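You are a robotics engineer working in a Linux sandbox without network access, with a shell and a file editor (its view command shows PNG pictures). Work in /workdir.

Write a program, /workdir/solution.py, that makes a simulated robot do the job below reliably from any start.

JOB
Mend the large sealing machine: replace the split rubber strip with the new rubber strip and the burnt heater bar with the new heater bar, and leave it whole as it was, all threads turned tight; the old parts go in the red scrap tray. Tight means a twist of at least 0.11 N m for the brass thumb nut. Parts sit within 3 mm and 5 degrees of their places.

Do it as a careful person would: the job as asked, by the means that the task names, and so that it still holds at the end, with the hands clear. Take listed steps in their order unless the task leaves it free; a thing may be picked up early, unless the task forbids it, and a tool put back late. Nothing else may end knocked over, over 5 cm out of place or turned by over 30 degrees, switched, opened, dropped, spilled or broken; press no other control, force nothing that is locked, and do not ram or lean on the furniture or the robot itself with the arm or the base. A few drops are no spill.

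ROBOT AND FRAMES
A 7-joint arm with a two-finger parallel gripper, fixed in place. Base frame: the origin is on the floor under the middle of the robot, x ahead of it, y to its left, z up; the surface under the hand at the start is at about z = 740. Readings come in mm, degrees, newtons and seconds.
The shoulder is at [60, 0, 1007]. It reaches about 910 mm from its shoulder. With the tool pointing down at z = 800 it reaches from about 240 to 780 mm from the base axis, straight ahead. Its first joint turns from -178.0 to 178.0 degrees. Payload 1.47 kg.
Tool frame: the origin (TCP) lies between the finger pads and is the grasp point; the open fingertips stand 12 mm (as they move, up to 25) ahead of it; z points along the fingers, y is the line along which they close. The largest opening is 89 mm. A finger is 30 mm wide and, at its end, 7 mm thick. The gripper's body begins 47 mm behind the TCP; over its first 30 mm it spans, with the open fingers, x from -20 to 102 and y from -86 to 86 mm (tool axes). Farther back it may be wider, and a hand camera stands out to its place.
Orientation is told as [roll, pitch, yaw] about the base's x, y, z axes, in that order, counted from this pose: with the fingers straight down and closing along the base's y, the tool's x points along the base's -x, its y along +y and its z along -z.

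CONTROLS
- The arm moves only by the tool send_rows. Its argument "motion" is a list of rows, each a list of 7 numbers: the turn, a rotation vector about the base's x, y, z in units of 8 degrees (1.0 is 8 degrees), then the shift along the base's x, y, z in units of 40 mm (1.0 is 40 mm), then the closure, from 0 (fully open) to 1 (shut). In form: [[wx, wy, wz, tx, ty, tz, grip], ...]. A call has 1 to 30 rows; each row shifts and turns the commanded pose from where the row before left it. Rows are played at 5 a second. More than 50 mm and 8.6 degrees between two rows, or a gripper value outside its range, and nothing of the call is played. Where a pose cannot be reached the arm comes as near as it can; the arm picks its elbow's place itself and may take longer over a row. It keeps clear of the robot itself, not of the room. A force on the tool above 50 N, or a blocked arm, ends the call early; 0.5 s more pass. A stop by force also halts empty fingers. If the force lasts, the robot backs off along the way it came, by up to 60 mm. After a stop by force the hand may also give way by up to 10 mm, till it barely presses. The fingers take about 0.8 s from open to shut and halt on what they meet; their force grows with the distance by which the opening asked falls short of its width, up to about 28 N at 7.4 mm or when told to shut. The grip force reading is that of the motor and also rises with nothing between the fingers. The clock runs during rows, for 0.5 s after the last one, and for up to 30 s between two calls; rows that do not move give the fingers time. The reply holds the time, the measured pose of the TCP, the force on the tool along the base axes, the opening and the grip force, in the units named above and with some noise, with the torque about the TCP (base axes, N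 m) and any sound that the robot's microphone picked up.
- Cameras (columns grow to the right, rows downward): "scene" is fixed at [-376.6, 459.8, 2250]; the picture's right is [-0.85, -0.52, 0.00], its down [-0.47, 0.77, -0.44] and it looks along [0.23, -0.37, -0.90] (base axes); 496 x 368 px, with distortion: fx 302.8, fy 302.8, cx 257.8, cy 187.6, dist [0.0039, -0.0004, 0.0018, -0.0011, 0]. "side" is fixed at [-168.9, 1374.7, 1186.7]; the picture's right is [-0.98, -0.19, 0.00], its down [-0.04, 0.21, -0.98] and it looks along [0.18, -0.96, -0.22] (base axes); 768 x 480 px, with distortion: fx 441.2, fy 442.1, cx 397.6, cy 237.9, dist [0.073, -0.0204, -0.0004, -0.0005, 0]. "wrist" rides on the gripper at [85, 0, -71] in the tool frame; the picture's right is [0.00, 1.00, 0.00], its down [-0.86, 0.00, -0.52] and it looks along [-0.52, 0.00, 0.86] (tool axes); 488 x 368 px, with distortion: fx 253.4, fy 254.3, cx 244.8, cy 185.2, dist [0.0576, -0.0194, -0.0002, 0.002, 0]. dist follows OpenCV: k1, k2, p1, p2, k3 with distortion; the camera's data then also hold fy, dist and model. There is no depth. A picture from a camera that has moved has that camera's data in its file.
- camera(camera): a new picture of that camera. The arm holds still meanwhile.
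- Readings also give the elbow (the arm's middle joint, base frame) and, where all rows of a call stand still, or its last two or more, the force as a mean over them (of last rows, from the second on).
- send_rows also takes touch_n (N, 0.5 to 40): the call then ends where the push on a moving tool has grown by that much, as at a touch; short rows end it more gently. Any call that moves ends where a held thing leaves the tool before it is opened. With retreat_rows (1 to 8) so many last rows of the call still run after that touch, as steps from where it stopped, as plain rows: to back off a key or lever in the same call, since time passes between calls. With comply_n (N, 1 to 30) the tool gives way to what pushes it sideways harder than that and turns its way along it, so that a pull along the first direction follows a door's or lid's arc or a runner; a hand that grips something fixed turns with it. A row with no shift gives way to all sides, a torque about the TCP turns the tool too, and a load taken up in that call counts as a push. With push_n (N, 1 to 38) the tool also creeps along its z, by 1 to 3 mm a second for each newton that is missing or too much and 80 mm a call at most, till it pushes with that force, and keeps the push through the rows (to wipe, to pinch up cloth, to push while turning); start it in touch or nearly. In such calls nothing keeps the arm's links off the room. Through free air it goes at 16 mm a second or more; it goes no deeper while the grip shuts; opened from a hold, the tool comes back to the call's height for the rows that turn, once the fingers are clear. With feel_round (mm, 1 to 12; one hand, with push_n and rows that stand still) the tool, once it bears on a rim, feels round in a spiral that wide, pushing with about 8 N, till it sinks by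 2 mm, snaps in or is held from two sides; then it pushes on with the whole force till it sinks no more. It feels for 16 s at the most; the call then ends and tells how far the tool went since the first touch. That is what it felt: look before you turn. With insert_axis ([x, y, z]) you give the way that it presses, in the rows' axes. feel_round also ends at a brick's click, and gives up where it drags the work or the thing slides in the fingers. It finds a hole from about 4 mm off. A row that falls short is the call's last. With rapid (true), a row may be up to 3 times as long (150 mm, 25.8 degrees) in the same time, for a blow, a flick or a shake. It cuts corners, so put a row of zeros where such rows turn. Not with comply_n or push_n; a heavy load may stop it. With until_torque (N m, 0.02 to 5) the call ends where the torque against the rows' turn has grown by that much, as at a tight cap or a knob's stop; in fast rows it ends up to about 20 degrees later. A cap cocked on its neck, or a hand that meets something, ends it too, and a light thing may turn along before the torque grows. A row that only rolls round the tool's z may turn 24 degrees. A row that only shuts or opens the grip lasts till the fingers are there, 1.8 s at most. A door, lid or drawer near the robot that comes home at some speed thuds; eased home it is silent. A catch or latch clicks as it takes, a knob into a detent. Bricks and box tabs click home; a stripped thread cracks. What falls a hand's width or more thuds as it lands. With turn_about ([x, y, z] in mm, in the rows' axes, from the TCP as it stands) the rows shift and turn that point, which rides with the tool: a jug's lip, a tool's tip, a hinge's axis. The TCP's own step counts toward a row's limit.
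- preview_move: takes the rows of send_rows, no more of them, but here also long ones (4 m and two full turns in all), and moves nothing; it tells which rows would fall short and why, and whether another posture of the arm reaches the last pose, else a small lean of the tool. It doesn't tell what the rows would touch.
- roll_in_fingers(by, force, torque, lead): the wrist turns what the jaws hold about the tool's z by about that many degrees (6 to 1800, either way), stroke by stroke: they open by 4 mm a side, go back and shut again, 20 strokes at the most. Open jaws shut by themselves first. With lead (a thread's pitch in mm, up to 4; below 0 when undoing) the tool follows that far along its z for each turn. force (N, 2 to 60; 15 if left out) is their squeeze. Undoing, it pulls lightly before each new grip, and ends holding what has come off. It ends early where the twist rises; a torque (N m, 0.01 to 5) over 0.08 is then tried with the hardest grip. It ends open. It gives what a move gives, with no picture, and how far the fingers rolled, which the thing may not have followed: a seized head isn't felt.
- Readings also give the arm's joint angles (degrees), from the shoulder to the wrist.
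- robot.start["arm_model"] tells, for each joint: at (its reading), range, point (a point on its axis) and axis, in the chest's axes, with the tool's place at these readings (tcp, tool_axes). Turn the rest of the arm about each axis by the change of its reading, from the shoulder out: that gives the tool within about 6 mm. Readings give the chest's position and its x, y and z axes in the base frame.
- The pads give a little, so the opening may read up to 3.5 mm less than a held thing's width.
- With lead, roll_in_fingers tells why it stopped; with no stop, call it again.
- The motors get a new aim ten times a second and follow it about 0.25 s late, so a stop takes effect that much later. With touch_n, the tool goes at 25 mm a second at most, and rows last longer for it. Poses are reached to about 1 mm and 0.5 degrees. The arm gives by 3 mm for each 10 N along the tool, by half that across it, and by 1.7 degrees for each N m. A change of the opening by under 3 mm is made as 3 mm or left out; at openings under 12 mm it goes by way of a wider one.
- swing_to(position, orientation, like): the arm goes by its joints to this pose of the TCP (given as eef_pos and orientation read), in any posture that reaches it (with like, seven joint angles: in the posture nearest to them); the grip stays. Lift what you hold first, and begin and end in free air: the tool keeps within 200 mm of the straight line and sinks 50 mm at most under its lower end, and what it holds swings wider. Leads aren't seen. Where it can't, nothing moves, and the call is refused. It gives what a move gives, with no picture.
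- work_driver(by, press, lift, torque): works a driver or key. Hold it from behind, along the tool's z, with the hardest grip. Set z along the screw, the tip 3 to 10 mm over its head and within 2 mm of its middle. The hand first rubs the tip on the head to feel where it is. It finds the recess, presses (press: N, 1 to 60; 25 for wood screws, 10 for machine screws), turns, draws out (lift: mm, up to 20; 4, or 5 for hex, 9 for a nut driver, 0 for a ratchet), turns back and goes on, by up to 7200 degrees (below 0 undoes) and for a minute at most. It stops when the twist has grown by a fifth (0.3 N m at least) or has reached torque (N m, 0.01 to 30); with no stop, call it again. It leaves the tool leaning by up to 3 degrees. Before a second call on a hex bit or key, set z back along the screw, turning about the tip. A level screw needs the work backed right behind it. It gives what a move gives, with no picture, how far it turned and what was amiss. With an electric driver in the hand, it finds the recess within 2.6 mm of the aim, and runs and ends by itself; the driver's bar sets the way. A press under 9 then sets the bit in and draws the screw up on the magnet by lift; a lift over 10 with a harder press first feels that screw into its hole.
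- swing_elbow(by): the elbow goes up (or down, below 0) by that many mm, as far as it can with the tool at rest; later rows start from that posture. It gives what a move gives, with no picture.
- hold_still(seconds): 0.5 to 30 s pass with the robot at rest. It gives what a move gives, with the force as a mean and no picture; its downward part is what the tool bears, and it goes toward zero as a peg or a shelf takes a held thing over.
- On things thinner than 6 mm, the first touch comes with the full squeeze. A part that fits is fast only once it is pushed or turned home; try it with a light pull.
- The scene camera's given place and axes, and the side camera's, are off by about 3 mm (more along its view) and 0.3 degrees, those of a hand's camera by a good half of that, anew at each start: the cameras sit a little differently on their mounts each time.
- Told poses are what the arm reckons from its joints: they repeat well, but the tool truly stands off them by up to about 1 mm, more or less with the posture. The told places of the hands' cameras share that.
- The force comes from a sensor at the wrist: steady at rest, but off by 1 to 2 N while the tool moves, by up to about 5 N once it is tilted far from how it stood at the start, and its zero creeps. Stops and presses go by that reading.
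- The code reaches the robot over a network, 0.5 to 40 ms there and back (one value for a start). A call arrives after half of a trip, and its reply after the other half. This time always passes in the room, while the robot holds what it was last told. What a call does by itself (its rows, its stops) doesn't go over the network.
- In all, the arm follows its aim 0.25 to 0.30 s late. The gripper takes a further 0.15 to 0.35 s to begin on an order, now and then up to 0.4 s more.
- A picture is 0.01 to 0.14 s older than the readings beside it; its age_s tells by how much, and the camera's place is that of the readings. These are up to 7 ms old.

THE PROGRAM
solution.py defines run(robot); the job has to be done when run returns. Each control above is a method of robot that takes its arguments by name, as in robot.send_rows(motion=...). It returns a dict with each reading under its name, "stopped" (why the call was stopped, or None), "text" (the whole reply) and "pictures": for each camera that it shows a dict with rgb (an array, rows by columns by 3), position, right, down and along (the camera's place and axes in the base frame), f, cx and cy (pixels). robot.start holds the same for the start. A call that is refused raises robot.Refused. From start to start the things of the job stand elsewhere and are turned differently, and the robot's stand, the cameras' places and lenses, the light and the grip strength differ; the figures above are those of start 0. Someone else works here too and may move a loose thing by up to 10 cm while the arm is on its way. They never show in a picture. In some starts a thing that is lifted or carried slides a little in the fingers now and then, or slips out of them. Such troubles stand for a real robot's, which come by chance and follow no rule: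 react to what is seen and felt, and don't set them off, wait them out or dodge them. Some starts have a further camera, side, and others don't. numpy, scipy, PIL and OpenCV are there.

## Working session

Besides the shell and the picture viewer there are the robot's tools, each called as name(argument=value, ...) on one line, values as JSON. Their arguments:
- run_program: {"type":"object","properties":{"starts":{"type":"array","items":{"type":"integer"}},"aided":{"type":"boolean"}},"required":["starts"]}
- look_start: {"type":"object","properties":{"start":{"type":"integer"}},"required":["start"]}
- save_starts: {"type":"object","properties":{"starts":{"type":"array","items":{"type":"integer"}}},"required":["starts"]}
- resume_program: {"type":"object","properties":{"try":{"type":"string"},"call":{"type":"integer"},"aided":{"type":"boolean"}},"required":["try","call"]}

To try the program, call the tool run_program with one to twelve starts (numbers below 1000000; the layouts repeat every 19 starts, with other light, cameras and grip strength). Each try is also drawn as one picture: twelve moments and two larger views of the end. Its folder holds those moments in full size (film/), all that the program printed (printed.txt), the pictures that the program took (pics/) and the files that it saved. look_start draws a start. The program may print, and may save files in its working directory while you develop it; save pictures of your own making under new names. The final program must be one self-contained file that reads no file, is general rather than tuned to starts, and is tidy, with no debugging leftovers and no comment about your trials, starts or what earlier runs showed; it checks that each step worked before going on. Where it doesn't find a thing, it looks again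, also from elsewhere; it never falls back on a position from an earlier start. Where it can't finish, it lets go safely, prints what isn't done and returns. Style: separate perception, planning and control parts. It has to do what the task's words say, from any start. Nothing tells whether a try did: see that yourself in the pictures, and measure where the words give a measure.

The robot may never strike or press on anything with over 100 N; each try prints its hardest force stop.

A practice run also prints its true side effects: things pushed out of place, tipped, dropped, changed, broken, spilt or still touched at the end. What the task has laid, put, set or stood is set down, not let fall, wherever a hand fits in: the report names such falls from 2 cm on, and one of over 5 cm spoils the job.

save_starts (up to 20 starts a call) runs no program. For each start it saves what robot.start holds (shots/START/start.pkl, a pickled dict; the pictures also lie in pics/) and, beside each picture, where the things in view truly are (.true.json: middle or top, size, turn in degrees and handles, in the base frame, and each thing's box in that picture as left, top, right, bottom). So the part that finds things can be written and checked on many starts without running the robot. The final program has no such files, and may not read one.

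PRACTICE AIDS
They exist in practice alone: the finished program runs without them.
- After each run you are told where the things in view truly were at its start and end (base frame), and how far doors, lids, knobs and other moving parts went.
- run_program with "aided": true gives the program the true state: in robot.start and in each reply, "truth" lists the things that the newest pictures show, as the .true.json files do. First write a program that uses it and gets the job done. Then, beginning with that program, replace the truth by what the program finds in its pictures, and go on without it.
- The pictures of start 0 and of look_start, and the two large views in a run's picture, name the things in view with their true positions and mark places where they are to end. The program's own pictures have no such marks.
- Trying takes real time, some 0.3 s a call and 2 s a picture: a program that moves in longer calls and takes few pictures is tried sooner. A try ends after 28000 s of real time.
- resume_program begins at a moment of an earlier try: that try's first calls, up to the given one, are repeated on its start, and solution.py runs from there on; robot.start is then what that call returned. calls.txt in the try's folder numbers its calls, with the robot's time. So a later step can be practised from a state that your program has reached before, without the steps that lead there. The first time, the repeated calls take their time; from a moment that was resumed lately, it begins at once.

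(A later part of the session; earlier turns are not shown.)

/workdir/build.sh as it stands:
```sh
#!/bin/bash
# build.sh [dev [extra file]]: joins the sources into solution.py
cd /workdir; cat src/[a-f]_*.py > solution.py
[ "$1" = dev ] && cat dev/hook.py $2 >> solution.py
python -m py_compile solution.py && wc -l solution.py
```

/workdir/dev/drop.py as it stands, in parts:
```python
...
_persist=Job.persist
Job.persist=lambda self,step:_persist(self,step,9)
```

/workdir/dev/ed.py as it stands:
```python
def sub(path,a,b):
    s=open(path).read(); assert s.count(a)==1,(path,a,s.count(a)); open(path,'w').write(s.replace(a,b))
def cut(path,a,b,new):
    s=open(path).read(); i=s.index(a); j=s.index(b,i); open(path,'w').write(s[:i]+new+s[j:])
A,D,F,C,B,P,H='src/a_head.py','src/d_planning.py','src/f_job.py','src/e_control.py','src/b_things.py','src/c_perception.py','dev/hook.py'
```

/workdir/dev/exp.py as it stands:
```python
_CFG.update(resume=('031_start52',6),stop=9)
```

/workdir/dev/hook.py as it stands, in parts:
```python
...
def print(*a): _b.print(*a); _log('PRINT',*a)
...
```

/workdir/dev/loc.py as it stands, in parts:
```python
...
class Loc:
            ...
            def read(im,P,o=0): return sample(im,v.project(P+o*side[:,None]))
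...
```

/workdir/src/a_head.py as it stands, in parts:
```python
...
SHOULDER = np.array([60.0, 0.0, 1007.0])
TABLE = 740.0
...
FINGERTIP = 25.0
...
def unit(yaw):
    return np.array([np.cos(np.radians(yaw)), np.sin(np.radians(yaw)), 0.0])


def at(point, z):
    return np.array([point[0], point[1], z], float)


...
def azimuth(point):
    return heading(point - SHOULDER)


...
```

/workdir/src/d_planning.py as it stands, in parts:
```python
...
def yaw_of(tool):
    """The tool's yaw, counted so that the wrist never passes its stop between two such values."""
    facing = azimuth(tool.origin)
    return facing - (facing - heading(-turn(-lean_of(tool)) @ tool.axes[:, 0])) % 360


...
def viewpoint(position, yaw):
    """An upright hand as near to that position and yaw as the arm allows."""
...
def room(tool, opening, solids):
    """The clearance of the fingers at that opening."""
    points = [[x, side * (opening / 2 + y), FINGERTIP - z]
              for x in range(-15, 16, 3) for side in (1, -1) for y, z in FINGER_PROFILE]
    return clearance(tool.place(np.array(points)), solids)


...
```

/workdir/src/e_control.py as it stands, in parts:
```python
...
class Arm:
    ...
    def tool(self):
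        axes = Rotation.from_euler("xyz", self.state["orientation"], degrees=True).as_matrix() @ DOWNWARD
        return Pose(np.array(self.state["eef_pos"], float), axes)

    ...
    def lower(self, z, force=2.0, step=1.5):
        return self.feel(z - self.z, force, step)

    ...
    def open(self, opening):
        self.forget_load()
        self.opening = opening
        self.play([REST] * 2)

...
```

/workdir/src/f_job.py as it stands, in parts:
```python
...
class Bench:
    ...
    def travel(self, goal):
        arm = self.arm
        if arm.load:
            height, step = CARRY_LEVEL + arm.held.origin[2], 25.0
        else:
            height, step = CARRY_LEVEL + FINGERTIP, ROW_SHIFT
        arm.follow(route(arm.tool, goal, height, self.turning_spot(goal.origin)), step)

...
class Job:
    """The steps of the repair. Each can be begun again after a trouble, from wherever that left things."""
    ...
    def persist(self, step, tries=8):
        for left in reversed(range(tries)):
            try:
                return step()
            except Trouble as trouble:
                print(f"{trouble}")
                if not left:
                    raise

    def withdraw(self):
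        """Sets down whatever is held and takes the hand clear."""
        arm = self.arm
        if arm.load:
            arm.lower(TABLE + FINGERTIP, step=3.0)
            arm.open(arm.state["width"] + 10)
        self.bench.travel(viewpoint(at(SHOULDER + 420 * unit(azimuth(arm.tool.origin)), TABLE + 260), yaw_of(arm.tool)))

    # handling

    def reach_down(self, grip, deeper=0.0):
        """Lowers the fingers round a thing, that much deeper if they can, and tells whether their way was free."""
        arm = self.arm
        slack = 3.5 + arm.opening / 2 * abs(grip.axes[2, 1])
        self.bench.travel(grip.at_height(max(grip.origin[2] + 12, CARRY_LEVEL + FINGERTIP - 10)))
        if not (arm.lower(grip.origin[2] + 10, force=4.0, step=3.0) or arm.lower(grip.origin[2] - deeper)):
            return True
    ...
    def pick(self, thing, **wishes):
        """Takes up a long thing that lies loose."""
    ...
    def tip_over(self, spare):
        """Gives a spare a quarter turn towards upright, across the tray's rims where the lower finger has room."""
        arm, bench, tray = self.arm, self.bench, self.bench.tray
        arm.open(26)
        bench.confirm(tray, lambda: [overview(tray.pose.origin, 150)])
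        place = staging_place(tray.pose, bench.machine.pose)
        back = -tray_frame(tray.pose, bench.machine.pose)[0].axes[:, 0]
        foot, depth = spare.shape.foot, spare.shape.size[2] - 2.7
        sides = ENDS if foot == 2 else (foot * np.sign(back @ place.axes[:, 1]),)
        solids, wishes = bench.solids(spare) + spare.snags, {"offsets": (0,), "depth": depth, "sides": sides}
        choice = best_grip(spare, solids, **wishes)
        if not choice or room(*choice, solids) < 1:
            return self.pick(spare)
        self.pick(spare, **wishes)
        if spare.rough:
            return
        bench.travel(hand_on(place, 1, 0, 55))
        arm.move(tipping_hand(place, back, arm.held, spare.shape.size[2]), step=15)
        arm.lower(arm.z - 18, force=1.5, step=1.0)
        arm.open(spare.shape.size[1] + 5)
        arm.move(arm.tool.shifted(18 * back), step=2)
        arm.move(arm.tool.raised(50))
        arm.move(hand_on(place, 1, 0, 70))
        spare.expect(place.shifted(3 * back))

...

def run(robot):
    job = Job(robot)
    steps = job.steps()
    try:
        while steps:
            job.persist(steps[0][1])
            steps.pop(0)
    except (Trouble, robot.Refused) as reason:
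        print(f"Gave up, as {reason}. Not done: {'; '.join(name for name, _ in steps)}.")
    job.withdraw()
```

```bash
cd /workdir && cut -c1-200 runs/033_start52/log.txt | head -150
```

```text
STEP 6 at call 278
> scrap burnt heater bar
 > lift_out_bar
  > reach_into_machine burnt heater bar 22
   . #279 2r d[0.0 0.0 0.0] t505 p 244.6 445.8 819.4 o 0.1 0.1 36.9 F -0.2 0.4 0.3 T -0.08 -0.04 0.03 w 22.0 q7 -132   
   . #280 22r d[5.3 -76.3 26.6] t510 p 250.3 369.6 845.4 o -0.2 -0.1 -53.0 F 0.0 0.3 0.6 T -0.05 0.00 0.03 w 22.0 q7 -63   
   . #281 2r d[0.0 0.0 0.0] t511 p 250.3 369.6 845.3 o -0.2 -0.1 -53.0 F -0.1 0.2 0.6 T -0.05 -0.02 0.03 w 22.0 q7 -63   
     view 1
   > machine_here
      fit v1 n1 foot0 1.00 1.00 m0.03 z740.1 
   < machine_here local -0.41 0.06 -0.00 0.05
   . #283 7r d[35.5 -47.8 -42.2] t513 p 286.0 321.9 803.8 o -0.3 -0.1 -53.0 F 0.3 0.2 0.9 T -0.05 0.04 0.02 w 22.0 q7 -68   
   . #284 2r d[-0.2 -0.1 -9.7] t514 p 285.6 322.3 793.9 o 0.2 -0.1 -53.0 F 0.1 0.2 0.8 T -0.04 0.01 0.02 w 22.0 q7 -66   
   . #285 7r d[0.0 0.0 -7.8] touch t515 p 285.5 322.1 789.2 o 0.2 -0.1 -53.0 F 0.0 0.2 0.6 T -0.04 -0.01 0.02 w 22.0 q7 -65 stopped in row 5: the force on the tool chang  
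  . #286 2r d[0.0 0.0 2.0] t516 p 285.5 321.9 791.4 o 0.3 -0.1 -53.0 F 0.2 0.2 0.6 T -0.05 0.02 0.03 w 22.0 q7 -65   
  . #287 2r d[0.0 0.0 0.0] t518 p 285.3 321.8 791.3 o 0.2 -0.1 -53.0 F -0.3 -0.9 1.7 T -0.33 -0.22 -0.09 w 14.0 q7 -65   
  . #288 12r d[0.0 0.0 22.0] touch t521 p 285.9 321.9 813.3 o 0.3 -0.1 -53.0 F 0.2 0.0 -0.6 T -0.01 0.01 0.02 w 14.0 q7 -70   TRUE 287 321 789 y-53 t0 783 796
 > lay_on_tray 4.0
  . #289 30r d[323.7 -139.8 8.9] t524 p 499.8 228.3 822.4 o 0.2 0.0 -53.1 F 0.0 -0.1 0.2 T -0.03 -0.03 0.01 w 0.0 q7 -90 stopped in row 12: the held thing left the to  TRUE 448 248 779 y-52 t11 761 79
PRINT the burnt heater bar slipped from the fingers
> scrap burnt heater bar
 > find burnt heater bar
  > trace burnt heater bar
   . #290 28r d[4.2 2.9 170.6] t530 p 503.9 230.7 992.4 o -0.2 -0.1 -142.9 F 0.4 0.2 0.4 T -0.04 0.04 0.02 w 0.0 q7 -9   
   . #291 2r d[0.0 0.0 0.0] t531 p 503.9 230.7 992.3 o -0.2 -0.1 -142.9 F 0.4 0.1 0.5 T -0.02 0.05 0.02 w 0.0 q7 -9   
     view 2
   . #293 30r d[76.6 -37.6 0.2] t537 p 580.7 193.7 993.3 o 0.1 -0.1 46.9 F 0.0 0.1 0.6 T -0.02 0.00 0.02 w 0.0 q7 151   
   . #294 6r d[-84.4 32.0 0.5] t539 p 496.7 224.9 993.7 o 0.1 0.0 46.9 F 0.2 0.0 0.3 T -0.01 0.03 0.01 w 0.0 q7 160   
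   . #295 2r d[0.0 0.0 0.0] t540 p 496.7 224.9 993.7 o 0.1 0.0 46.9 F 0.2 0.1 0.3 T -0.02 0.01 0.01 w 0.0 q7 160   
     view 3
   > find 40
   < find 0.73 447.0 248.2 782.6 y-52.8 p-5.9
   . #297 9r d[-25.4 42.6 -120.7] t545 p 471.3 268.6 872.6 o 0.2 0.0 52.9 F 0.1 -0.2 0.5 T 0.01 0.00 0.01 w 0.0 q7 159   
   . #298 2r d[0.0 0.0 0.0] t546 p 471.4 268.5 872.7 o 0.2 0.0 52.9 F 0.0 -0.2 0.5 T 0.02 -0.02 0.01 w 0.0 q7 159   
     view 4
   . #300 30r d[-75.5 -9.6 0.2] t552 p 395.9 258.6 872.8 o -0.2 0.0 -142.6 F -0.2 0.2 0.7 T -0.04 -0.04 0.04 w 0.0 q7 -0   
   . #301 4r d[26.0 -28.8 0.1] t554 p 421.7 230.5 872.6 o 0.0 0.0 -142.7 F 0.5 0.2 0.4 T -0.04 0.05 0.02 w 0.0 q7 -5   
   . #302 2r d[0.0 0.0 0.0] t555 p 421.8 230.6 872.7 o 0.0 0.0 -142.7 F 0.3 0.2 0.5 T -0.04 0.04 0.01 w 0.0 q7 -5   
     view 5
   > find 15
   < find 0.89 447.2 248.6 778.4 y-52.7 p-3.7
  < trace burnt heater bar 446.9 249.0 771.9 y-52.7 p3.7 foot 0 TRUE 448 248 779 y-52 t11 761 797
 > pick burnt heater bar
  . #304 2r d[0.0 0.0 0.0] t558 p 421.7 230.6 872.6 o 0.0 0.0 -142.7 F 0.4 0.2 0.5 T -0.05 0.05 0.02 w 25.9 q7 -5   
  . #305 2r d[0.0 0.0 0.0] t560 p 421.7 230.6 872.7 o 0.0 0.0 -142.7 F 0.3 0.3 0.5 T -0.05 0.04 0.02 w 28.7 q7 -5   
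  . #306 29r d[26.4 16.8 -58.3] t566 p 447.7 247.0 814.8 o -0.3 -3.8 127.6 F 0.1 0.2 0.5 T -0.04 0.01 0.04 w 28.7 q7 76   
  . #307 2r d[0.0 0.0 -2.4] touch t567 p 447.6 247.1 813.0 o -0.3 -3.8 127.6 F 0.0 0.1 0.4 T -0.02 0.00 0.04 w 28.7 q7 76   
  . #308 11r d[0.0 0.0 -13.6] touch t570 p 447.8 247.0 798.6 o -0.3 -3.8 127.6 F 0.2 0.1 1.0 T -0.01 0.03 0.03 w 28.7 q7 76   
  . #309 2r d[0.0 0.0 0.0] t571 p 447.9 246.9 798.6 o -0.3 -3.8 127.6 F 0.4 0.2 1.0 T -0.05 0.03 0.03 w 14.0 q7 76   
  . #310 3r d[0.0 0.0 12.0] t572 p 447.9 247.2 810.9 o -0.3 -3.8 127.6 F 0.3 -0.1 -0.5 T 0.00 0.04 0.03 w 14.0 q7 76   TRUE 448 247 791 y-52 t5 774 809
 > lay_on_tray 4.0
  . #311 25r d[161.2 -65.7 7.9] t578 p 608.9 180.8 818.4 o 0.0 0.1 54.9 F -0.1 0.3 -0.3 T -0.06 -0.02 0.02 w 14.0 q7 132   TRUE 609 180 797 y-125 t1 788 806
  . #312 2r d[0.0 0.0 0.0] t579 p 608.9 180.8 818.3 o 0.0 0.1 54.9 F 0.1 0.4 -0.3 T -0.05 0.00 0.03 w 14.0 q7 132   TRUE 609 180 797 y-125 t1 788 806
    view 6
  > follow
     fit v6 n1 foot0 1.00 1.00 m0.14 z740.0 
     fit v6 n1 foot0 1.00 1.00 m0.14 z740.0 
  < follow 0.7 scrap tray 608.9 182.3 740.0 y54.8 p-0.0 foot 0 TRUE 608 182 751 y-35 t0 740 762
  . #314 3r d[0.5 0.5 -25.5] t580 p 609.9 181.7 792.7 o 0.0 0.1 54.9 F 0.2 0.3 -0.4 T -0.06 0.01 0.03 w 14.0 q7 131   TRUE 610 181 771 y-125 t1 763 780
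  > set_down 4.0
   . #315 19r d[0.0 0.0 -25.9] touch t584 p 609.4 181.9 771.7 o 0.0 0.7 54.8 F 0.2 0.2 0.6 T 0.04 -0.04 0.03 w 14.0 q7 131 stopped in row 19: the force on the tool chan  TRUE 609 181 751 y-125 t0 744 
   . #316 2r d[0.0 0.0 0.0] t586 p 609.4 182.0 771.7 o 0.0 0.7 54.8 F 0.2 0.1 0.7 T -0.02 0.03 0.03 w 20.3 q7 131   
   . #317 2r d[0.0 0.0 20.0] t587 p 609.6 182.0 791.9 o 0.0 0.7 54.8 F 0.2 0.2 0.4 T -0.03 0.03 0.03 w 20.3 q7 132   
STEP 7 at call 317
> fit_bar
 > fetch new heater bar
  . #318 2r d[0.0 0.0 0.0] t588 p 609.6 181.9 791.9 o 0.0 0.7 54.8 F 0.2 0.2 0.4 T -0.03 0.02 0.03 w 40.2 q7 132   
  . #319 30r d[-246.5 385.4 14.1] t595 p 363.3 567.0 805.3 o -0.1 0.2 133.6 F 0.1 0.5 0.8 T -0.07 0.01 0.02 w 40.2 q7 107   
  . #320 2r d[0.0 0.0 0.0] t596 p 363.3 567.0 805.5 o -0.1 0.2 133.6 F 0.0 0.5 0.8 T -0.09 0.00 0.02 w 40.2 q7 107   
    view 7
  > follow
     fit v7 n1 foot0 0.99 1.00 m0.61 z740.0 
     fit v7 n1 foot1 0.74 0.42 m3.30 z740.0 
     fit v7 n1 foot-1 0.73 0.42 m3.33 z740.0 
     fit v7 n1 foot2 0.65 0.50 m3.10 z740.0 
     fit v7 n1 foot0 0.99 1.00 m0.61 z740.0 
     fit v7 n1 foot1 0.75 0.42 m3.29 z740.0 
     fit v7 n1 foot-1 0.73 0.42 m3.33 z740.0 
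     fit v7 n1 foot2 0.66 0.50 m3.10 z740.0 
  < follow 0.9 new heater bar 445.9 481.4 740.0 y133.8 p-0.0 foot 0 TRUE 445 481 746 y-46 t0 740 753
  . #322 30r d[-45.4 -221.6 11.5] t603 p 317.9 345.5 817.8 o 0.3 -0.2 -61.7 F 0.0 0.6 0.5 T -0.10 0.00 0.02 w 40.2 q7 -63   
  . #323 12r d[208.1 51.1 -11.0] t606 p 526.3 396.6 806.1 o 0.1 -0.1 -46.3 F 0.0 0.4 0.3 T -0.07 -0.01 0.03 w 40.2 q7 -92   
  . #324 2r d[0.0 0.0 0.0] t606 p 526.3 396.7 806.4 o 0.2 -0.1 -46.3 F 0.0 0.4 0.4 T -0.07 -0.01 0.02 w 40.2 q7 -92   
    view 8
  > follow
     fit v8 n1 foot0 0.97 1.00 m0.30 z740.0 
     fit v8 n1 foot1 0.71 0.48 m3.18 z740.0 
     fit v8 n1 foot-1 0.69 0.42 m3.39 z740.0 
     fit v8 n1 foot2 0.76 0.50 m2.89 z740.0 
     fit v8 n2 foot0 0.97 0.71 m1.87 z740.0 
     fit v8 n2 foot1 0.72 0.21 m4.32 z740.0 
     fit v8 n2 foot-1 0.70 0.21 m4.36 z740.0 
     fit v8 n2 foot2 0.70 0.25 m4.15 z740.0 
  < follow 1.1 new heater bar 444.8 481.9 740.0 y133.6 p-0.0 foot 0 TRUE 445 481 746 y-46 t0 740 753
  > pick new heater bar
   . #326 2r d[0.0 0.0 0.0] t608 p 526.2 396.7 806.3 o 0.2 -0.1 -46.3 F 0.1 0.4 0.4 T -0.07 0.01 0.03 w 26.2 q7 -92   
   . #327 10r d[-120.0 125.8 8.7] t611 p 405.8 522.7 814.9 o -0.3 -0.1 -46.3 F 0.1 0.3 0.4 T -0.05 0.01 0.03 w 26.2 q7 -75   
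   . #328 2r d[0.0 0.0 0.0] t612 p 405.8 522.7 815.0 o -0.3 -0.1 -46.3 F 0.2 0.3 0.6 T -0.07 0.02 0.03 w 26.2 q7 -75   
     view 9
   > follow
      fit v9 n1 foot0 0.88 0.88 m1.71 z740.0 
      fit v9 n1 foot1 0.77 0.47 m2.89 z740.0 
      fit v9 n1 foot-1 0.78 0.93 m1.27 z740.0 
      fit v9 n1 foot2 0.74 0.76 m1.69 z740.0 
      fit v9 n3 foot0 0.90 0.62 m1.74 z740.0 
      fit v9 n3 foot1 0.74 0.27 m3.98 z740.0 
      fit v9 n3 foot-1 0.73 0.28 m3.99 z740.0 
      fit v9 n3 foot2 0.76 0.44 m3.29 z740.0 
   < follow 0.5 new heater bar 445.2 481.6 740.0 y133.5 p-0.0 foot 0 TRUE 445 481 746 y-46 t0 740 753
   . #330 7r d[39.0 -40.8 -0.5] t614 p 445.6 481.7 814.8 o 0.3 0.3 -46.3 F 0.1 0.2 0.6 T -0.04 0.02 0.03 w 26.2 q7 -80   
   . #331 2r d[0.0 0.0 0.0] t615 p 445.6 481.7 814.8 o 0.3 0.3 -46.3 F 0.1 0.3 0.5 T -0.07 0.01 0.03 w 26.2 q7 -80   
     view 10
   > follow
      fit v10 n1 foot0 0.88 1.00 m0.58 z740.0 
      fit v10 n1 foot1 0.79 0.39 m3.32 z740.0 
      fit v10 n1 foot-1 0.80 0.42 m3.21 z740.0 
      fit v10 n1 foot2 0.80 0.46 m2.99 z740.0 
      fit v10 n4 foot0 0.91 0.71 m1.87 z740.0 
      fit v10 n4 foot1 0.75 0.22 m4.10 z740.0 
      fit v10 n4 foot-1 0.74 0.18 m4.09 z740.0 
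      fit v10 n4 foot2 0.77 0.45 m3.32 z740.0 
   < follow 0.3 new heater bar 445.0 481.9 740.0 y133.6 p-0.0 foot 0 TRUE 445 481 746 y-46 t0 740 753
   . #333 2r d[0.0 0.0 0.0] t617 p 445.5 481.7 814.8 o 0.3 0.3 -46.3 F 0.0 0.3 0.6 T -0.06 0.00 0.04 w 21.3 q7 -80   
   . #334 2r d[-0.5 0.2 -7.8] t618 p 444.8 482.2 806.9 o -0.2 -0.2 -46.3 F 0.1 0.1 0.7 T -0.02 -0.01 0.03 w 21.3 q7 -80   
   . #335 10r d[0.0 0.0 -26.4] touch t620 p 444.7 482.3 780.3 o -0.3 -0.2 -46.3 F 0.2 0.4 0.7 T -0.06 0.02 0.02 w 21.3 q7 -80   
   . #336 8r d[0.0 0.0 -9.8] touch t623 p 444.8 482.3 771.3 o -0.2 -0.2 -46.3 F 0.2 0.0 0.6 T -0.01 0.03 0.04 w 21.3 q7 -80   
   . #337 2r d[0.0 0.0 0.0] t624 p 444.6 482.2 770.3 o -0.3 -0.1 -46.8 F 0.3 0.1 0.8 T -0.10 0.00 0.03 w 14.0 q7 -80   
   . #338 3r d[0.0 0.0 12.0] t625 p 444.7 482.2 782.4 o -0.2 -0.1 -46.8 F 0.2 0.4 -0.4 T -0.08 0.00 0.03 w 14.0 q7 -80   TRUE 446 481 759 y-47 t0 752 765
 > feel_into 15.0 5.0 1.2
  > sight
   . #339 15r d[-183.1 -128.4 39.9] t629 p 262.0 353.2 822.8 o 0.0 -0.1 -52.6 F 0.2 0.2 -0.1 T -0.05 0.02 0.01 w 14.0 q7 -67   TRUE 263 352 799 y-53 t0 792 806
   . #340 2r d[0.0 0.0 0.0] t630 p 262.0 353.2 822.7 o 0.0 -0.1 -52.6 F 0.2 0.2 -0.2 T -0.05 0.04 0.01 w 14.0 q7 -67   TRUE 263 352 799 y-53 t0 792 806
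     view 11
   > machine_here
      fit v11 n1 foot0 1.00 1.00 m0.04 z740.1 
   < machine_here local 0.00 -0.05 0.00 0.08
  > touch_beside 15.0 1.2
   . #342 3r d[27.6 -28.4 0.0] t631 p 289.4 325.2 823.0 o 0.0 -0.1 -53.1 F 0.0 0.1 -0.3 T -0.05 -0.01 0.03 w 14.0 q7 -72   TRUE 290 324 799 y-53 t0 793 806
   . #343 6r d[0.0 0.0 -11.6] touch t632 p 289.4 324.9 811.4 o 0.0 -0.1 -53.1 F -0.1 0.3 -0.3 T -0.06 -0.02 0.04 w 14.0 q7 -72   TRUE 290 324 788 y-53 t0 781 794
   . #344 14r d[0.0 0.0 -9.0] touch t635 p 289.4 324.6 806.4 o 0.0 -0.1 -53.1 F -0.3 -0.2 1.9 T 0.20 0.22 0.09 w 14.0 q7 -71 stopped in row 9: the force on the tool chang  TRUE 290 324 783 y-53 t0 776
  . #345 3r d[0.0 0.0 5.0] t636 p 289.4 324.6 811.6 o 0.0 -0.1 -53.1 F 0.0 0.3 -0.3 T -0.07 -0.01 0.02 w 14.0 q7 -72   TRUE 290 324 788 y-53 t0 781 794
  . #346 2r d[-3.8 -2.8 -2.2] t637 p 285.7 322.7 809.2 o 0.0 -0.1 -53.1 F 0.1 0.1 -0.3 T -0.04 0.00 0.02 w 14.0 q7 -71   TRUE 286 322 785 y-53 t0 779 792
  . #347 4r d[-0.1 -0.9 0.2] t638 p 285.5 321.3 809.7 o 0.0 -0.1 -53.1 F 0.2 0.3 -0.2 T -0.06 0.02 0.03 w 14.0 q7 -72   TRUE 286 320 786 y-53 t0 779 792
  . #348 4r d[0.1 0.5 -0.3] t640 p 285.4 322.3 809.6 o 0.0 -0.1 -53.1 F 0.1 0.2 -0.2 T -0.04 0.00 0.03 w 14.0 q7 -71   TRUE 286 321 786 y-53 t0 779 792
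  . #349 4r d[0.2 -0.5 -0.2] t641 p 286.2 321.0 809.1 o 0.0 -0.1 -53.1 F 0.2 0.2 -0.3 T -0.05 0.01 0.03 w 14.0 q7 -72   TRUE 287 320 785 y-53 t0 779 792
  . #350 4r d[-0.6 0.8 0.3] t642 p 285.3 321.8 809.0 o 0.0 0.4 -52.6 F 0.0 0.6 -0.4 T -0.10 0.00 0.02 w 14.0 q7 -73   TRUE 286 321 785 y-53 t1 777 793
  . #351 4r d[0.3 -0.0 0.4] t644 p 285.1 322.0 809.7 o -0.5 -0.1 -53.1 F 0.0 0.2 -0.2 T -0.05 -0.01 0.01 w 14.0 q7 -72   TRUE 286 321 786 y-53 t0 779 792
  . #352 4r d[0.5 -0.2 -0.3] t645 p 285.8 322.4 809.5 o 0.0 -0.1 -53.1 F -0.1 0.0 -0.1 T -0.01 -0.03 0.02 w 14.0 q7 -71   TRUE 287 321 786 y-53 t0 779 792
  . #353 4r d[-0.2 -0.6 -0.1] t646 p 286.3 321.3 808.9 o 0.0 -0.1 -53.1 F 0.3 0.4 -0.3 T -0.07 0.03 0.03 w 14.0 q7 -72   TRUE 287 320 785 y-53 t0 779 792
  . #354 15r d[0.0 0.0 -9.5] touch t650 p 286.2 321.4 799.6 o 0.0 -0.1 -53.1 F 0.1 0.2 -0.1 T -0.05 0.02 0.03 w 14.0 q7 -71   TRUE 287 320 776 y-53 t0 769 782
```

```bash
cd /workdir && cat > /tmp/e.py <<'E'
exec(open('dev/ed.py').read())
cut(F,'    def withdraw(self):','    # handling','''    def withdraw(self):
        """Sets down whatever is held and takes the hand clear."""
        arm = self.arm
        if arm.load:
            arm.lower(TABLE + FINGERTIP, step=3.0)
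        arm.open(arm.state["width"] + 8)
        aloft = at(SHOULDER + 420 * unit(azimuth(arm.tool.origin)), TABLE + 260)
        self.bench.travel(viewpoint(aloft, yaw_of(arm.tool)))

''')
sub(F,'''        if not choice or room(*choice, solids) < 1:
            return self.pick(spare)
        self.pick(spare, **wishes)
        if spare.rough:
            return
''','''        if spare.rough or not choice or room(*choice, solids) < 1:
            self.pick(spare)
            return
        self.pick(spare, **wishes)
        if spare.rough:
            return
''')
cut(F,'def run(robot):','    job.withdraw()','''def run(robot):
    job = Job(robot)
    steps = job.steps()
    try:
        while steps:
            job.persist(steps[0][1])
            steps.pop(0)
    except (Trouble, robot.Refused) as reason:
        print(f"Gave up, as {reason}. Not done: {'; '.join(name for name, _ in steps)}.")
''')
sub(F,'    job.withdraw()\n','''    try:
        job.persist(job.withdraw, tries=3)
    except (Trouble, robot.Refused) as reason:
        print(f"The hand is not clear, as {reason}.")
''')
sub(F,'print(f"{trouble}")','print(f"Trouble: {trouble}.")')
sub('dev/drop.py','Job.persist=lambda self,step:_persist(self,step,9)','Job.persist=lambda self,step,tries=9:_persist(self,step,tries)')
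E
python /tmp/e.py && tail -22 src/f_job.py && cat dev/drop.py > dev/exp.py && echo "_DROP['left']={'split strip':1,'new strip':2,'burnt heater bar':1,'new heater bar':2}; _DROP['rolls']=(0,0,35,-35,60,-60)" >> dev/exp.py && ./build.sh dev dev/exp.py
```

```text
        raise Trouble("the nut does not get tight")


def is_tight(twists):
    """Judges by medians, as the readings chatter once the pads begin to slip on the knurl."""
    return (len(twists) >= 5 and np.median(twists[-5:]) > SURELY_TIGHT
            or len(twists) >= 14 and np.median(twists[-10:]) > TIGHT)


def run(robot):
    job = Job(robot)
    steps = job.steps()
    try:
        while steps:
            job.persist(steps[0][1])
            steps.pop(0)
    except (Trouble, robot.Refused) as reason:
        print(f"Gave up, as {reason}. Not done: {'; '.join(name for name, _ in steps)}.")
    try:
        job.persist(job.withdraw, tries=3)
    except (Trouble, robot.Refused) as reason:
        print(f"The hand is not clear, as {reason}.")
1882 solution.py
```

```bash
cd /workdir && python - <<'E'
exec(open('dev/ed.py').read())
sub(F,"if spare.rough or not choice or room","if not choice or room")
E
echo "_CFG.update(stop=9)" >> dev/exp.py; ./build.sh dev dev/exp.py
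```

```text
1883 solution.py
```

run_program(starts=[58,66,68,72], aided=true)

```text
start 58: the program ran to its end; ended at 1151 s after 601 calls; force stops 0; side effects: none; picture: runs/034_start58/film.png
truly, at the start (base frame, mm): large vacuum sealer middle [512.0, 260.0, 758.0], turned -99.0 degrees; new heater bar middle [708.0, 288.0, 746.0], turned -94.0 degrees; brass thumb nut middle [504.0, 385.0, 773.0], turned -99.0 degrees; brass thumb nut middle [464.0, 144.0, 773.0], turned -99.0 degrees; foam ring middle [526.0, 258.0, 768.0], turned -99.0 degrees; foam ring middle [601.0, 245.0, 768.0], turned -99.0 degrees; new rubber strip middle [758.0, 258.0, 747.0], turned -90.0 degrees; split rubber strip middle [642.0, 238.0, 767.0], turned -99.0 degrees; burnt heater bar middle [484.0, 264.0, 767.0], turned -99.0 degrees; scrap top [606.0, -38.0, 744.0], turned -95.0 degrees; large sealer lid middle [614.0, 243.0, 752.0], turned to 180.0 degrees (shut 0.0, open 180.0)
truly, at the end (base frame, mm): large vacuum sealer middle [512.0, 260.0, 758.0], turned -100.0 degrees; new heater bar middle [484.0, 264.0, 767.0], turned -100.0 degrees; brass thumb nut middle [546.0, 380.0, 773.0], turned 165.0 degrees; brass thumb nut middle [505.0, 136.0, 773.0], turned 68.0 degrees; foam ring middle [525.0, 258.0, 768.0], turned -100.0 degrees; foam ring middle [600.0, 245.0, 768.0], turned -100.0 degrees; new rubber strip middle [642.0, 238.0, 767.0], turned -100.0 degrees; split rubber strip middle [609.0, -11.0, 751.0], turned 174.0 degrees; burnt heater bar middle [607.0, -41.0, 751.0], turned 175.0 degrees; scrap top [606.0, -38.0, 744.0], turned -95.0 degrees; large sealer lid middle [614.0, 243.0, 752.0], turned to 180.0 degrees (shut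 0.0, open 180.0); red scrap tray middle [606.0, -38.0, 751.0], turned -95.0 degrees
truly, parts that move: large sealer lid turns from 0 (shut) to 180 (open) degrees: 180 at the start, 180 to 180 on the way, 180 at the end; white card box lid flap turns from 90 (shut) to 0 (open) degrees: 0 at the start, 0 to 0 on the way, 0 at the end; white card box right lid wing turns from 90 (shut) to 0 (open) degrees: 0 at the start, 0 to 0 on the way, 0 at the end; white card box lid turns from 90 (shut) to 0 (open) degrees: 0 at the start, 0 to 0 on the way, 0 at the end; white card box left lid wing turns from 90 (shut) to 0 (open) degrees: 0 at the start, 0 to 0 on the way, 0 at the end; white card box right back ear turns from 90 (shut) to 0 (open) degrees: 0 at the start, 0 to 0 on the way, 0 at the end; white card box left back ear turns from 90 (shut) to 0 (open) degrees: 0 at the start, 0 to 0 on the way, 0 at the end
Trouble: the split strip was dropped on purpose.
Trouble: the new strip was dropped on purpose.
Trouble: the new strip was dropped on purpose.
Trouble: the burnt heater bar was dropped on purpose.
Trouble: the new heater bar was dropped on purpose.
Trouble: the new heater bar was hemmed in.
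Trouble: the new heater bar was dropped on purpose.
Trouble: the new heater bar slipped from the fingers.

start 66: the program ran to its end; ended at 691 s after 374 calls; force stops 0; side effects: none; picture: runs/034_start66/film.png
truly, at the start (base frame, mm): large vacuum sealer middle [532.0, 161.0, 758.0], turned -93.0 degrees; new heater bar middle [714.0, 176.0, 746.0], turned -90.0 degrees; brass thumb nut middle [510.0, 284.0, 773.0], turned -93.0 degrees; brass thumb nut middle [498.0, 40.0, 773.0], turned -93.0 degrees; foam ring middle [545.0, 160.0, 768.0], turned -93.0 degrees; foam ring middle [621.0, 156.0, 768.0], turned -93.0 degrees; new rubber strip middle [766.0, 184.0, 747.0], turned -96.0 degrees; split rubber strip middle [663.0, 154.0, 767.0], turned -93.0 degrees; burnt heater bar middle [504.0, 162.0, 767.0], turned -93.0 degrees; scrap top [586.0, -140.0, 744.0], turned -79.0 degrees; red scrap tray middle [586.0, -140.0, 751.0], turned -79.0 degrees
truly, at the end (base frame, mm): large vacuum sealer middle [531.0, 161.0, 758.0], turned -93.0 degrees; new heater bar middle [504.0, 162.0, 767.0], turned -93.0 degrees; brass thumb nut middle [546.0, 284.0, 773.0], turned 28.0 degrees; brass thumb nut middle [540.0, 37.0, 773.0], turned -31.0 degrees; foam ring middle [545.0, 160.0, 768.0], turned -93.0 degrees; foam ring middle [621.0, 156.0, 768.0], turned -93.0 degrees; new rubber strip middle [663.0, 154.0, 767.0], turned -93.0 degrees; split rubber strip middle [580.0, -116.0, 751.0], turned -169.0 degrees; burnt heater bar middle [586.0, -143.0, 751.0], turned -169.0 degrees; scrap top [586.0, -140.0, 744.0], turned -79.0 degrees; large sealer lid middle [635.0, 156.0, 752.0], turned to 180.0 degrees (shut 0.0, open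 180.0); white card box lid flap middle [563.0, 419.0, 741.0], turned to 0.0 degrees (shut 90.0, open 0.0); white card box right lid wing middle [472.0, 498.0, 741.0], turned to 0.0 degrees (shut 90.0, open 0.0); white card box lid middle [563.0, 500.0, 741.0], turned to 0.0 degrees (shut 90.0, open 0.0)
truly, parts that move: white card box right lid wing turns from 90 (shut) to 0 (open) degrees: 0 at the start, 0 to 0 on the way, 0 at the end; white card box lid flap turns from 90 (shut) to 0 (open) degrees: 0 at the start, 0 to 0 on the way, 0 at the end; white card box lid turns from 90 (shut) to 0 (open) degrees: 0 at the start, 0 to 0 on the way, 0 at the end; white card box right back ear turns from 90 (shut) to 0 (open) degrees: 0 at the start, 0 to 0 on the way, 0 at the end; large sealer lid turns from 0 (shut) to 180 (open) degrees: 180 at the start, 180 to 180 on the way, 180 at the end; white card box left lid wing turns from 90 (shut) to 0 (open) degrees: 0 at the start, 0 to 0 on the way, 0 at the end
Trouble: the split strip was dropped on purpose.
Trouble: the burnt heater bar was dropped on purpose.

start 68: the program ran to its end; ended at 736 s after 395 calls; force stops 0; side effects: none; picture: runs/034_start68/film.png
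truly, at the start (base frame, mm): large vacuum sealer middle [432.0, 359.0, 759.0], turned -95.0 degrees; new heater bar middle [515.0, 132.0, 746.0], turned 173.0 degrees; brass thumb nut middle [414.0, 482.0, 775.0], turned -95.0 degrees; brass thumb nut middle [394.0, 239.0, 774.0], turned -95.0 degrees; foam ring middle [446.0, 357.0, 769.0], turned -95.0 degrees; foam ring middle [522.0, 351.0, 769.0], turned -95.0 degrees; new rubber strip middle [665.0, 286.0, 747.0], turned -113.0 degrees; split rubber strip middle [563.0, 347.0, 768.0], turned -95.0 degrees; burnt heater bar middle [404.0, 361.0, 768.0], turned -95.0 degrees; scrap top [564.0, 5.0, 744.0], turned -103.0 degrees; red scrap tray middle [564.0, 5.0, 751.0], turned -103.0 degrees; large sealer lid middle [535.0, 350.0, 753.0], turned to 180.0 degrees (shut 0.0, open 180.0)
truly, at the end (base frame, mm): large vacuum sealer middle [432.0, 359.0, 759.0], turned -95.0 degrees; new heater bar middle [405.0, 362.0, 768.0], turned 85.0 degrees; brass thumb nut middle [457.0, 481.0, 775.0], turned 97.0 degrees; brass thumb nut middle [436.0, 234.0, 774.0], turned -18.0 degrees; foam ring middle [446.0, 357.0, 769.0], turned -95.0 degrees; foam ring middle [522.0, 351.0, 769.0], turned -95.0 degrees; new rubber strip middle [564.0, 347.0, 768.0], turned -95.0 degrees; split rubber strip middle [572.0, 31.0, 751.0], turned 166.0 degrees; burnt heater bar middle [564.0, 3.0, 750.0], turned 167.0 degrees; scrap top [564.0, 5.0, 744.0], turned -103.0 degrees; large sealer lid middle [535.0, 350.0, 753.0], turned to 180.0 degrees (shut 0.0, open 180.0); white card box lid flap middle [513.0, 519.0, 741.0], turned to -0.3 degrees (shut 90.0, open 0.0); red scrap tray middle [564.0, 5.0, 751.0], turned -103.0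 degrees; white card box right lid wing middle [422.0, 598.0, 742.0], turned to 0.1 degrees (shut 90.0, open 0.0); white card box lid middle [513.0, 600.0, 742.0], turned to 0.0 degrees (shut 90.0, open 0.0)
truly, parts that move: large sealer lid turns from 0 (shut) to 180 (open) degrees: 180 at the start, 180 to 180 on the way, 180 at the end; white card box right lid wing turns from 90 (shut) to 0 (open) degrees: 0.1 at the start, 0 to 0.1 on the way, 0.1 at the end; white card box lid flap turns from 90 (shut) to 0 (open) degrees: -0.6 at the start, -0.6 to -0.3 on the way, -0.3 at the end; white card box lid turns from 90 (shut) to 0 (open) degrees: 0.1 at the start, 0 to 0.1 on the way, 0 at the end; white card box left lid wing turns from 90 (shut) to 0 (open) degrees: -0 at the start, -0 to -0 on the way, -0 at the end; white card box right back ear turns from 90 (shut) to 0 (open) degrees: 0 at the start, 0 to 0 on the way, 0 at the end; white card box left back ear turns from 90 (shut) to 0 (open) degrees: -0 at the start, -0 to -0 on the way, -0 at the end
Trouble: the new heater bar was dropped on purpose.
Trouble: the new heater bar was dropped on purpose.

start 72: the program ran to its end; ended at 1132 s after 621 calls; force stops 0; side effects: none; picture: runs/034_start72/film.png
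truly, at the start (base frame, mm): large vacuum sealer middle [479.0, 328.0, 758.0], turned -94.0 degrees; new heater bar middle [653.0, 265.0, 746.0], turned -90.0 degrees; brass thumb nut middle [460.0, 452.0, 773.0], turned -94.0 degrees; brass thumb nut middle [442.0, 208.0, 773.0], turned -94.0 degrees; foam ring middle [493.0, 327.0, 768.0], turned -94.0 degrees; foam ring middle [569.0, 321.0, 768.0], turned -94.0 degrees; new rubber strip middle [748.0, 264.0, 745.0], turned 95.0 degrees; split rubber strip middle [611.0, 318.0, 767.0], turned -94.0 degrees; burnt heater bar middle [451.0, 330.0, 767.0], turned -94.0 degrees; scrap top [603.0, -13.0, 744.0], turned -111.0 degrees; large sealer lid middle [582.0, 320.0, 752.0], turned to 180.0 degrees (shut 0.0, open 180.0)
truly, at the end (base frame, mm): large vacuum sealer middle [478.0, 328.0, 758.0], turned -94.0 degrees; new heater bar middle [450.0, 330.0, 767.0], turned -94.0 degrees; brass thumb nut middle [502.0, 450.0, 773.0], turned 153.0 degrees; brass thumb nut middle [485.0, 203.0, 773.0], turned 45.0 degrees; foam ring middle [492.0, 327.0, 768.0], turned -94.0 degrees; foam ring middle [568.0, 322.0, 768.0], turned -94.0 degrees; new rubber strip middle [610.0, 319.0, 767.0], turned 86.0 degrees; split rubber strip middle [614.0, 15.0, 749.0], turned -22.0 degrees; burnt heater bar middle [605.0, -15.0, 750.0], turned 159.0 degrees; scrap top [603.0, -12.0, 744.0], turned -111.0 degrees; large sealer lid middle [582.0, 321.0, 752.0], turned to 180.0 degrees (shut 0.0, open 180.0); white card box lid flap middle [513.0, 519.0, 741.0], turned to 0.0 degrees (shut 90.0, open 0.0); white card box right lid wing middle [422.0, 598.0, 741.0], turned to 0.0 degrees (shut 90.0, open 0.0); white card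 box lid middle [513.0, 600.0, 741.0], turned to 0.0 degrees (shut 90.0, open 0.0)
truly, parts that move: large sealer lid turns from 0 (shut) to 180 (open) degrees: 180 at the start, 180 to 180 on the way, 180 at the end; white card box right lid wing turns from 90 (shut) to 0 (open) degrees: 0 at the start, 0 to 0 on the way, 0 at the end; white card box lid flap turns from 90 (shut) to 0 (open) degrees: 0 at the start, 0 to 0 on the way, 0 at the end; white card box lid turns from 90 (shut) to 0 (open) degrees: 0 at the start, 0 to 0 on the way, 0 at the end; white card box left lid wing turns from 90 (shut) to 0 (open) degrees: 0 at the start, 0 to 0 on the way, 0 at the end; white card box right back ear turns from 90 (shut) to 0 (open) degrees: 0 at the start, 0 to 0 on the way, 0 at the end; white card box left back ear turns from 90 (shut) to 0 (open) degrees: 0 at the start, 0 to 0 on the way, 0 at the end
Trouble: the split strip was dropped on purpose.
Trouble: the new strip was dropped on purpose.
Trouble: the new strip was dropped on purpose.
Trouble: the burnt heater bar was dropped on purpose.
Trouble: the new heater bar was dropped on purpose.
Trouble: the new heater bar was dropped on purpose.
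```

```bash
cd /workdir; for s in 58 68 72; do echo == $s; grep -E "STEP|DROP|PRINT|< trace|< find [0-9]|> tip_over|> push_clear|> fetch|< follow.*heater" runs/034_start$s/log.txt | cut -c1-150 | awk '/STEP 7/{p=1} p' ; done
```

```text
== 58
STEP 7 at call 423
 > fetch new heater bar
  < follow 1.9 new heater bar 706.6 288.0 740.0 y85.4 p-0.0 foot 0 TRUE 707 288 746 y-94 t0 740 753
  < follow 0.2 new heater bar 706.7 288.7 740.0 y85.5 p-0.0 foot 0 TRUE 707 288 746 y-94 t0 740 753
   < follow 1.1 new heater bar 706.8 288.6 740.0 y85.4 p-0.0 foot 0 TRUE 707 288 746 y-94 t0 740 753
   < follow 0.4 new heater bar 706.8 288.5 740.0 y85.4 p-0.0 foot 0 TRUE 707 288 746 y-94 t0 740 753
DROP new heater bar -60 692.1 289.4 797.2 TRUE 683 290 747 y-98 t90 740 754
PRINT Trouble: the new heater bar was dropped on purpose.
 > fetch new heater bar
    < find 0.70 683.3 290.4 744.6 y82.2 p0.3
    < find 0.89 682.6 289.6 748.5 y82.1 p0.8
   < trace new heater bar 682.6 289.7 742.0 y82.1 p-0.8 foot 0 TRUE 683 290 747 y-98 t90 740 754
   > push_clear new heater bar
PRINT Trouble: the new heater bar was hemmed in.
 > fetch new heater bar
    < find 0.54 690.8 340.7 749.6 y82.6 p2.3
    < find 0.92 689.3 341.6 748.9 y82.9 p0.0
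   < trace new heater bar 689.3 341.6 742.4 y82.9 p-0.0 foot 0 TRUE 690 342 747 y-97 t90 740 754
DROP new heater bar -60 680.3 248.3 799.5 TRUE 710 252 746 y-94 t0 740 753
PRINT Trouble: the new heater bar was dropped on purpose.
 > fetch new heater bar
    < find 1.06 709.7 251.1 746.1 y86.8 p0.9
    < find 1.11 708.4 252.9 746.2 y85.7 p-0.5
   < trace new heater bar 708.4 252.9 739.7 y85.7 p0.5 foot 0 TRUE 710 252 746 y-94 t0 740 753
PRINT Trouble: the new heater bar slipped from the fingers.
 > fetch new heater bar
    < find 1.06 707.0 251.4 746.0 y86.7 p0.6
    < find 1.10 707.9 253.1 746.3 y86.1 p-0.8
   < trace new heater bar 707.9 253.1 739.8 y86.1 p0.8 foot 0 TRUE 708 252 746 y-94 t0 740 753
  < follow 1.5 new heater bar 673.7 -70.6 762.0 y85.0 p-0.0 foot 0 TRUE 674 -71 768 y-95 t0 762 775
  < follow 0.5 new heater bar 673.6 -71.5 762.0 y85.0 p-0.0 foot 0 TRUE 674 -71 768 y-95 t0 762 775
   < follow 0.5 new heater bar 673.7 -70.8 762.0 y85.0 p-0.0 foot 0 TRUE 674 -71 768 y-95 t0 762 775
   < follow 0.1 new heater bar 673.7 -70.7 762.0 y85.0 p-0.0 foot 0 TRUE 674 -71 768 y-95 t0 762 775
STEP 8 at call 584
== 68
STEP 7 at call 265
 > fetch new heater bar
  < follow 0.3 new heater bar 516.6 131.3 740.0 y172.9 p-0.0 foot 0 TRUE 515 132 746 y173 t0 740 753
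  < follow 0.4 new heater bar 516.5 131.2 740.0 y172.8 p-0.0 foot 0 TRUE 515 132 746 y173 t0 740 753
   < follow 0.1 new heater bar 516.3 131.2 740.0 y172.8 p-0.0 foot 0 TRUE 515 132 746 y173 t0 740 753
   < follow 0.5 new heater bar 516.3 131.1 740.0 y172.8 p-0.0 foot 0 TRUE 515 132 746 y173 t0 740 753
DROP new heater bar -60 402.5 318.9 796.5 TRUE 399 321 775 y158 t11 743 807
PRINT Trouble: the new heater bar was dropped on purpose.
 > fetch new heater bar
    < find 0.54 399.2 321.4 774.1 y158.9 p-11.7
    < find 0.79 398.2 320.9 773.8 y158.3 p-12.5
   < trace new heater bar 399.5 320.4 767.4 y158.3 p12.5 foot 0 TRUE 399 321 775 y158 t11 743 807
DROP new heater bar 35 628.0 -38.0 796.5 TRUE 624 -41 768 y119 t0 762 775
PRINT Trouble: the new heater bar was dropped on purpose.
 > fetch new heater bar
    < find 0.77 625.3 -40.8 768.5 y118.7 p-0.2
    < find 0.65 625.3 -41.1 768.0 y118.2 p-0.2
   < trace new heater bar 625.3 -41.1 761.5 y118.2 p0.2 foot 0 TRUE 624 -41 768 y119 t0 762 775
  < follow 0.2 new heater bar 629.9 -36.8 762.0 y76.8 p-0.0 foot 0 TRUE 629 -36 768 y77 t0 762 775
  < follow 0.6 new heater bar 630.2 -36.9 762.0 y77.0 p-0.0 foot 0 TRUE 629 -36 768 y77 t0 762 775
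   < follow 1.0 new heater bar 630.2 -36.8 762.0 y77.0 p-0.0 foot 0 TRUE 629 -36 768 y77 t0 762 775
   < follow 0.1 new heater bar 630.2 -36.8 762.0 y77.0 p-0.0 foot 0 TRUE 629 -36 768 y77 t0 762 775
STEP 8 at call 378
== 72
STEP 7 at call 427
 > fetch new heater bar
  < follow 0.5 new heater bar 652.9 264.5 740.0 y90.1 p-0.0 foot 0 TRUE 653 265 746 y-90 t0 740 753
  < follow 1.0 new heater bar 653.0 264.5 740.0 y90.2 p-0.0 foot 0 TRUE 653 265 746 y-90 t0 740 753
   < follow 0.6 new heater bar 652.9 264.8 740.0 y90.1 p-0.0 foot 0 TRUE 653 265 746 y-90 t0 740 753
   < follow 0.3 new heater bar 652.9 264.8 740.0 y90.1 p-0.0 foot 0 TRUE 653 265 746 y-90 t0 740 753
  < follow 0.5 new heater bar 660.7 -64.4 762.0 y68.6 p-0.0 foot 0 TRUE 661 -64 768 y-111 t0 762 775
  < follow 0.2 new heater bar 660.8 -64.5 762.0 y68.6 p-0.0 foot 0 TRUE 661 -64 768 y-111 t0 762 775
   < follow 0.5 new heater bar 660.8 -64.4 762.0 y68.6 p-0.0 foot 0 TRUE 661 -64 768 y-111 t0 762 775
   < follow 0.2 new heater bar 660.8 -64.5 762.0 y68.6 p-0.0 foot 0 TRUE 661 -64 768 y-111 t0 762 775
DROP new heater bar -35 645.2 -31.6 796.5 TRUE 659 -37 769 y-110 t90 762 776
PRINT Trouble: the new heater bar was dropped on purpose.
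 > fetch new heater bar
    < find 0.67 659.4 -36.6 767.7 y69.6 p-0.0
    < find 0.87 658.9 -36.5 770.2 y69.6 p-0.2
   < trace new heater bar 658.8 -36.5 763.7 y69.6 p0.2 foot 0 TRUE 659 -37 769 y-110 t90 762 776
DROP new heater bar 0 659.6 -58.4 791.8 TRUE 659 -59 769 y-111 t90 762 776
PRINT Trouble: the new heater bar was dropped on purpose.
 > fetch new heater bar
    < find 0.58 659.3 -58.7 767.5 y69.0 p-0.2
    < find 0.85 659.4 -58.5 770.0 y69.1 p-0.2
   < trace new heater bar 659.4 -58.6 763.5 y69.1 p0.2 foot 0 TRUE 659 -59 769 y-111 t90 762 776
  < follow 0.2 new heater bar 661.4 -61.9 762.0 y68.6 p-0.0 foot 1 TRUE 661 -62 769 y-111 t90 762 776
  < follow 0.9 new heater bar 661.1 -62.5 762.0 y68.7 p-0.0 foot 1 TRUE 661 -62 769 y-111 t90 762 776
  > tip_over new heater bar
    < follow 0.3 new heater bar 661.2 -62.0 762.0 y68.6 p-0.0 foot 1 TRUE 661 -62 769 y-111 t90 762 776
    < follow 0.5 new heater bar 661.2 -62.0 762.0 y68.6 p-0.0 foot 1 TRUE 661 -62 769 y-111 t90 762 776
  < follow 3.7 new heater bar 655.0 -61.8 762.0 y-109.9 p-0.0 foot 0 TRUE 655 -62 768 y-110 t0 762 775
  < follow 0.7 new heater bar 655.4 -61.9 762.0 y-109.7 p-0.0 foot 0 TRUE 655 -62 768 y-110 t0 762 775
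   < follow 0.8 new heater bar 655.5 -61.9 762.0 y-109.8 p-0.0 foot 0 TRUE 655 -62 768 y-110 t0 762 775
   < follow 0.1 new heater bar 655.5 -61.9 762.0 y-109.8 p-0.0 foot 0 TRUE 655 -62 768 y-110 t0 762 775
STEP 8 at call 611
```

```bash
cd /workdir && grep -B12 -A2 "slipped from" runs/034_start58/log.txt | cut -c1-220; cat runs/034_start58/printed.txt | tail -3; ls runs/034_start58 | head -30
```

```text
      view 65
    > find 15
    < find 1.11 708.4 252.9 746.2 y85.7 p-0.5
   < trace new heater bar 708.4 252.9 739.7 y85.7 p0.5 foot 0 TRUE 710 252 746 y-94 t0 740 753
  > pick new heater bar
   . #514 2r d[0.0 0.0 0.0] t978 p 677.9 253.6 872.8 o 0.0 -0.1 176.9 F -0.5 -0.1 0.5 T 0.01 -0.09 0.00 w 26.3 q7 18   
   . #515 2r d[0.0 0.0 0.0] t978 p 677.9 253.6 872.8 o 0.0 -0.1 176.9 F -0.5 -0.2 0.5 T 0.02 -0.09 0.00 w 26.3 q7 18   
   . #516 29r d[30.5 -0.4 -65.8] t985 p 709.1 253.5 806.7 o 0.0 -0.3 -94.3 F -0.2 -0.2 0.7 T 0.02 -0.05 -0.01 w 26.3 q7 -66   
   . #517 10r d[0.0 0.0 -26.5] touch t987 p 709.0 253.2 780.7 o 0.0 -0.3 -94.3 F -0.3 0.0 0.6 T -0.02 -0.07 -0.01 w 26.3 q7 -66   
   . #518 10r d[0.0 0.0 -13.5] touch t990 p 709.1 253.1 766.9 o 0.0 -0.3 -94.3 F -0.4 -0.1 0.8 T 0.01 -0.08 -0.01 w 26.3 q7 -66   
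   . #519 2r d[0.0 0.0 0.0] t991 p 709.1 253.1 767.1 o 0.0 -0.3 -94.4 F -0.5 -0.2 0.8 T 0.11 -0.09 0.00 w 14.1 q7 -66   
   . #520 3r d[0.0 0.0 12.0] t993 p 709.3 253.3 779.7 o 0.1 -0.3 -94.3 F -0.5 -0.1 0.7 T 0.01 -0.09 0.00 w 0.0 q7 -66 stopped in row 3: the held thing left the too  TRUE 708 252 746 y-94 t0 740 753
PRINT Trouble: the new heater bar slipped from the fingers.
> fit_bar
 > fetch new heater bar
Trouble: the new heater bar was hemmed in.
Trouble: the new heater bar was dropped on purpose.
Trouble: the new heater bar slipped from the fingers.
calls.txt
film
film.png
log.txt
pics
printed.txt
solution.py
state0.pkl
state1.pkl
state2.pkl
state3.pkl
state4.pkl
state5.pkl
state6.pkl
state7.pkl
state8.pkl
v
```

```bash
cd /workdir && ./build.sh && awk 'length>120' solution.py | wc -l && grep -n "truth\|open(\"\|pickle" solution.py | head; rm -rf dev/src_034; cp -r src dev/src_034
```

```text
1764 solution.py
0
```

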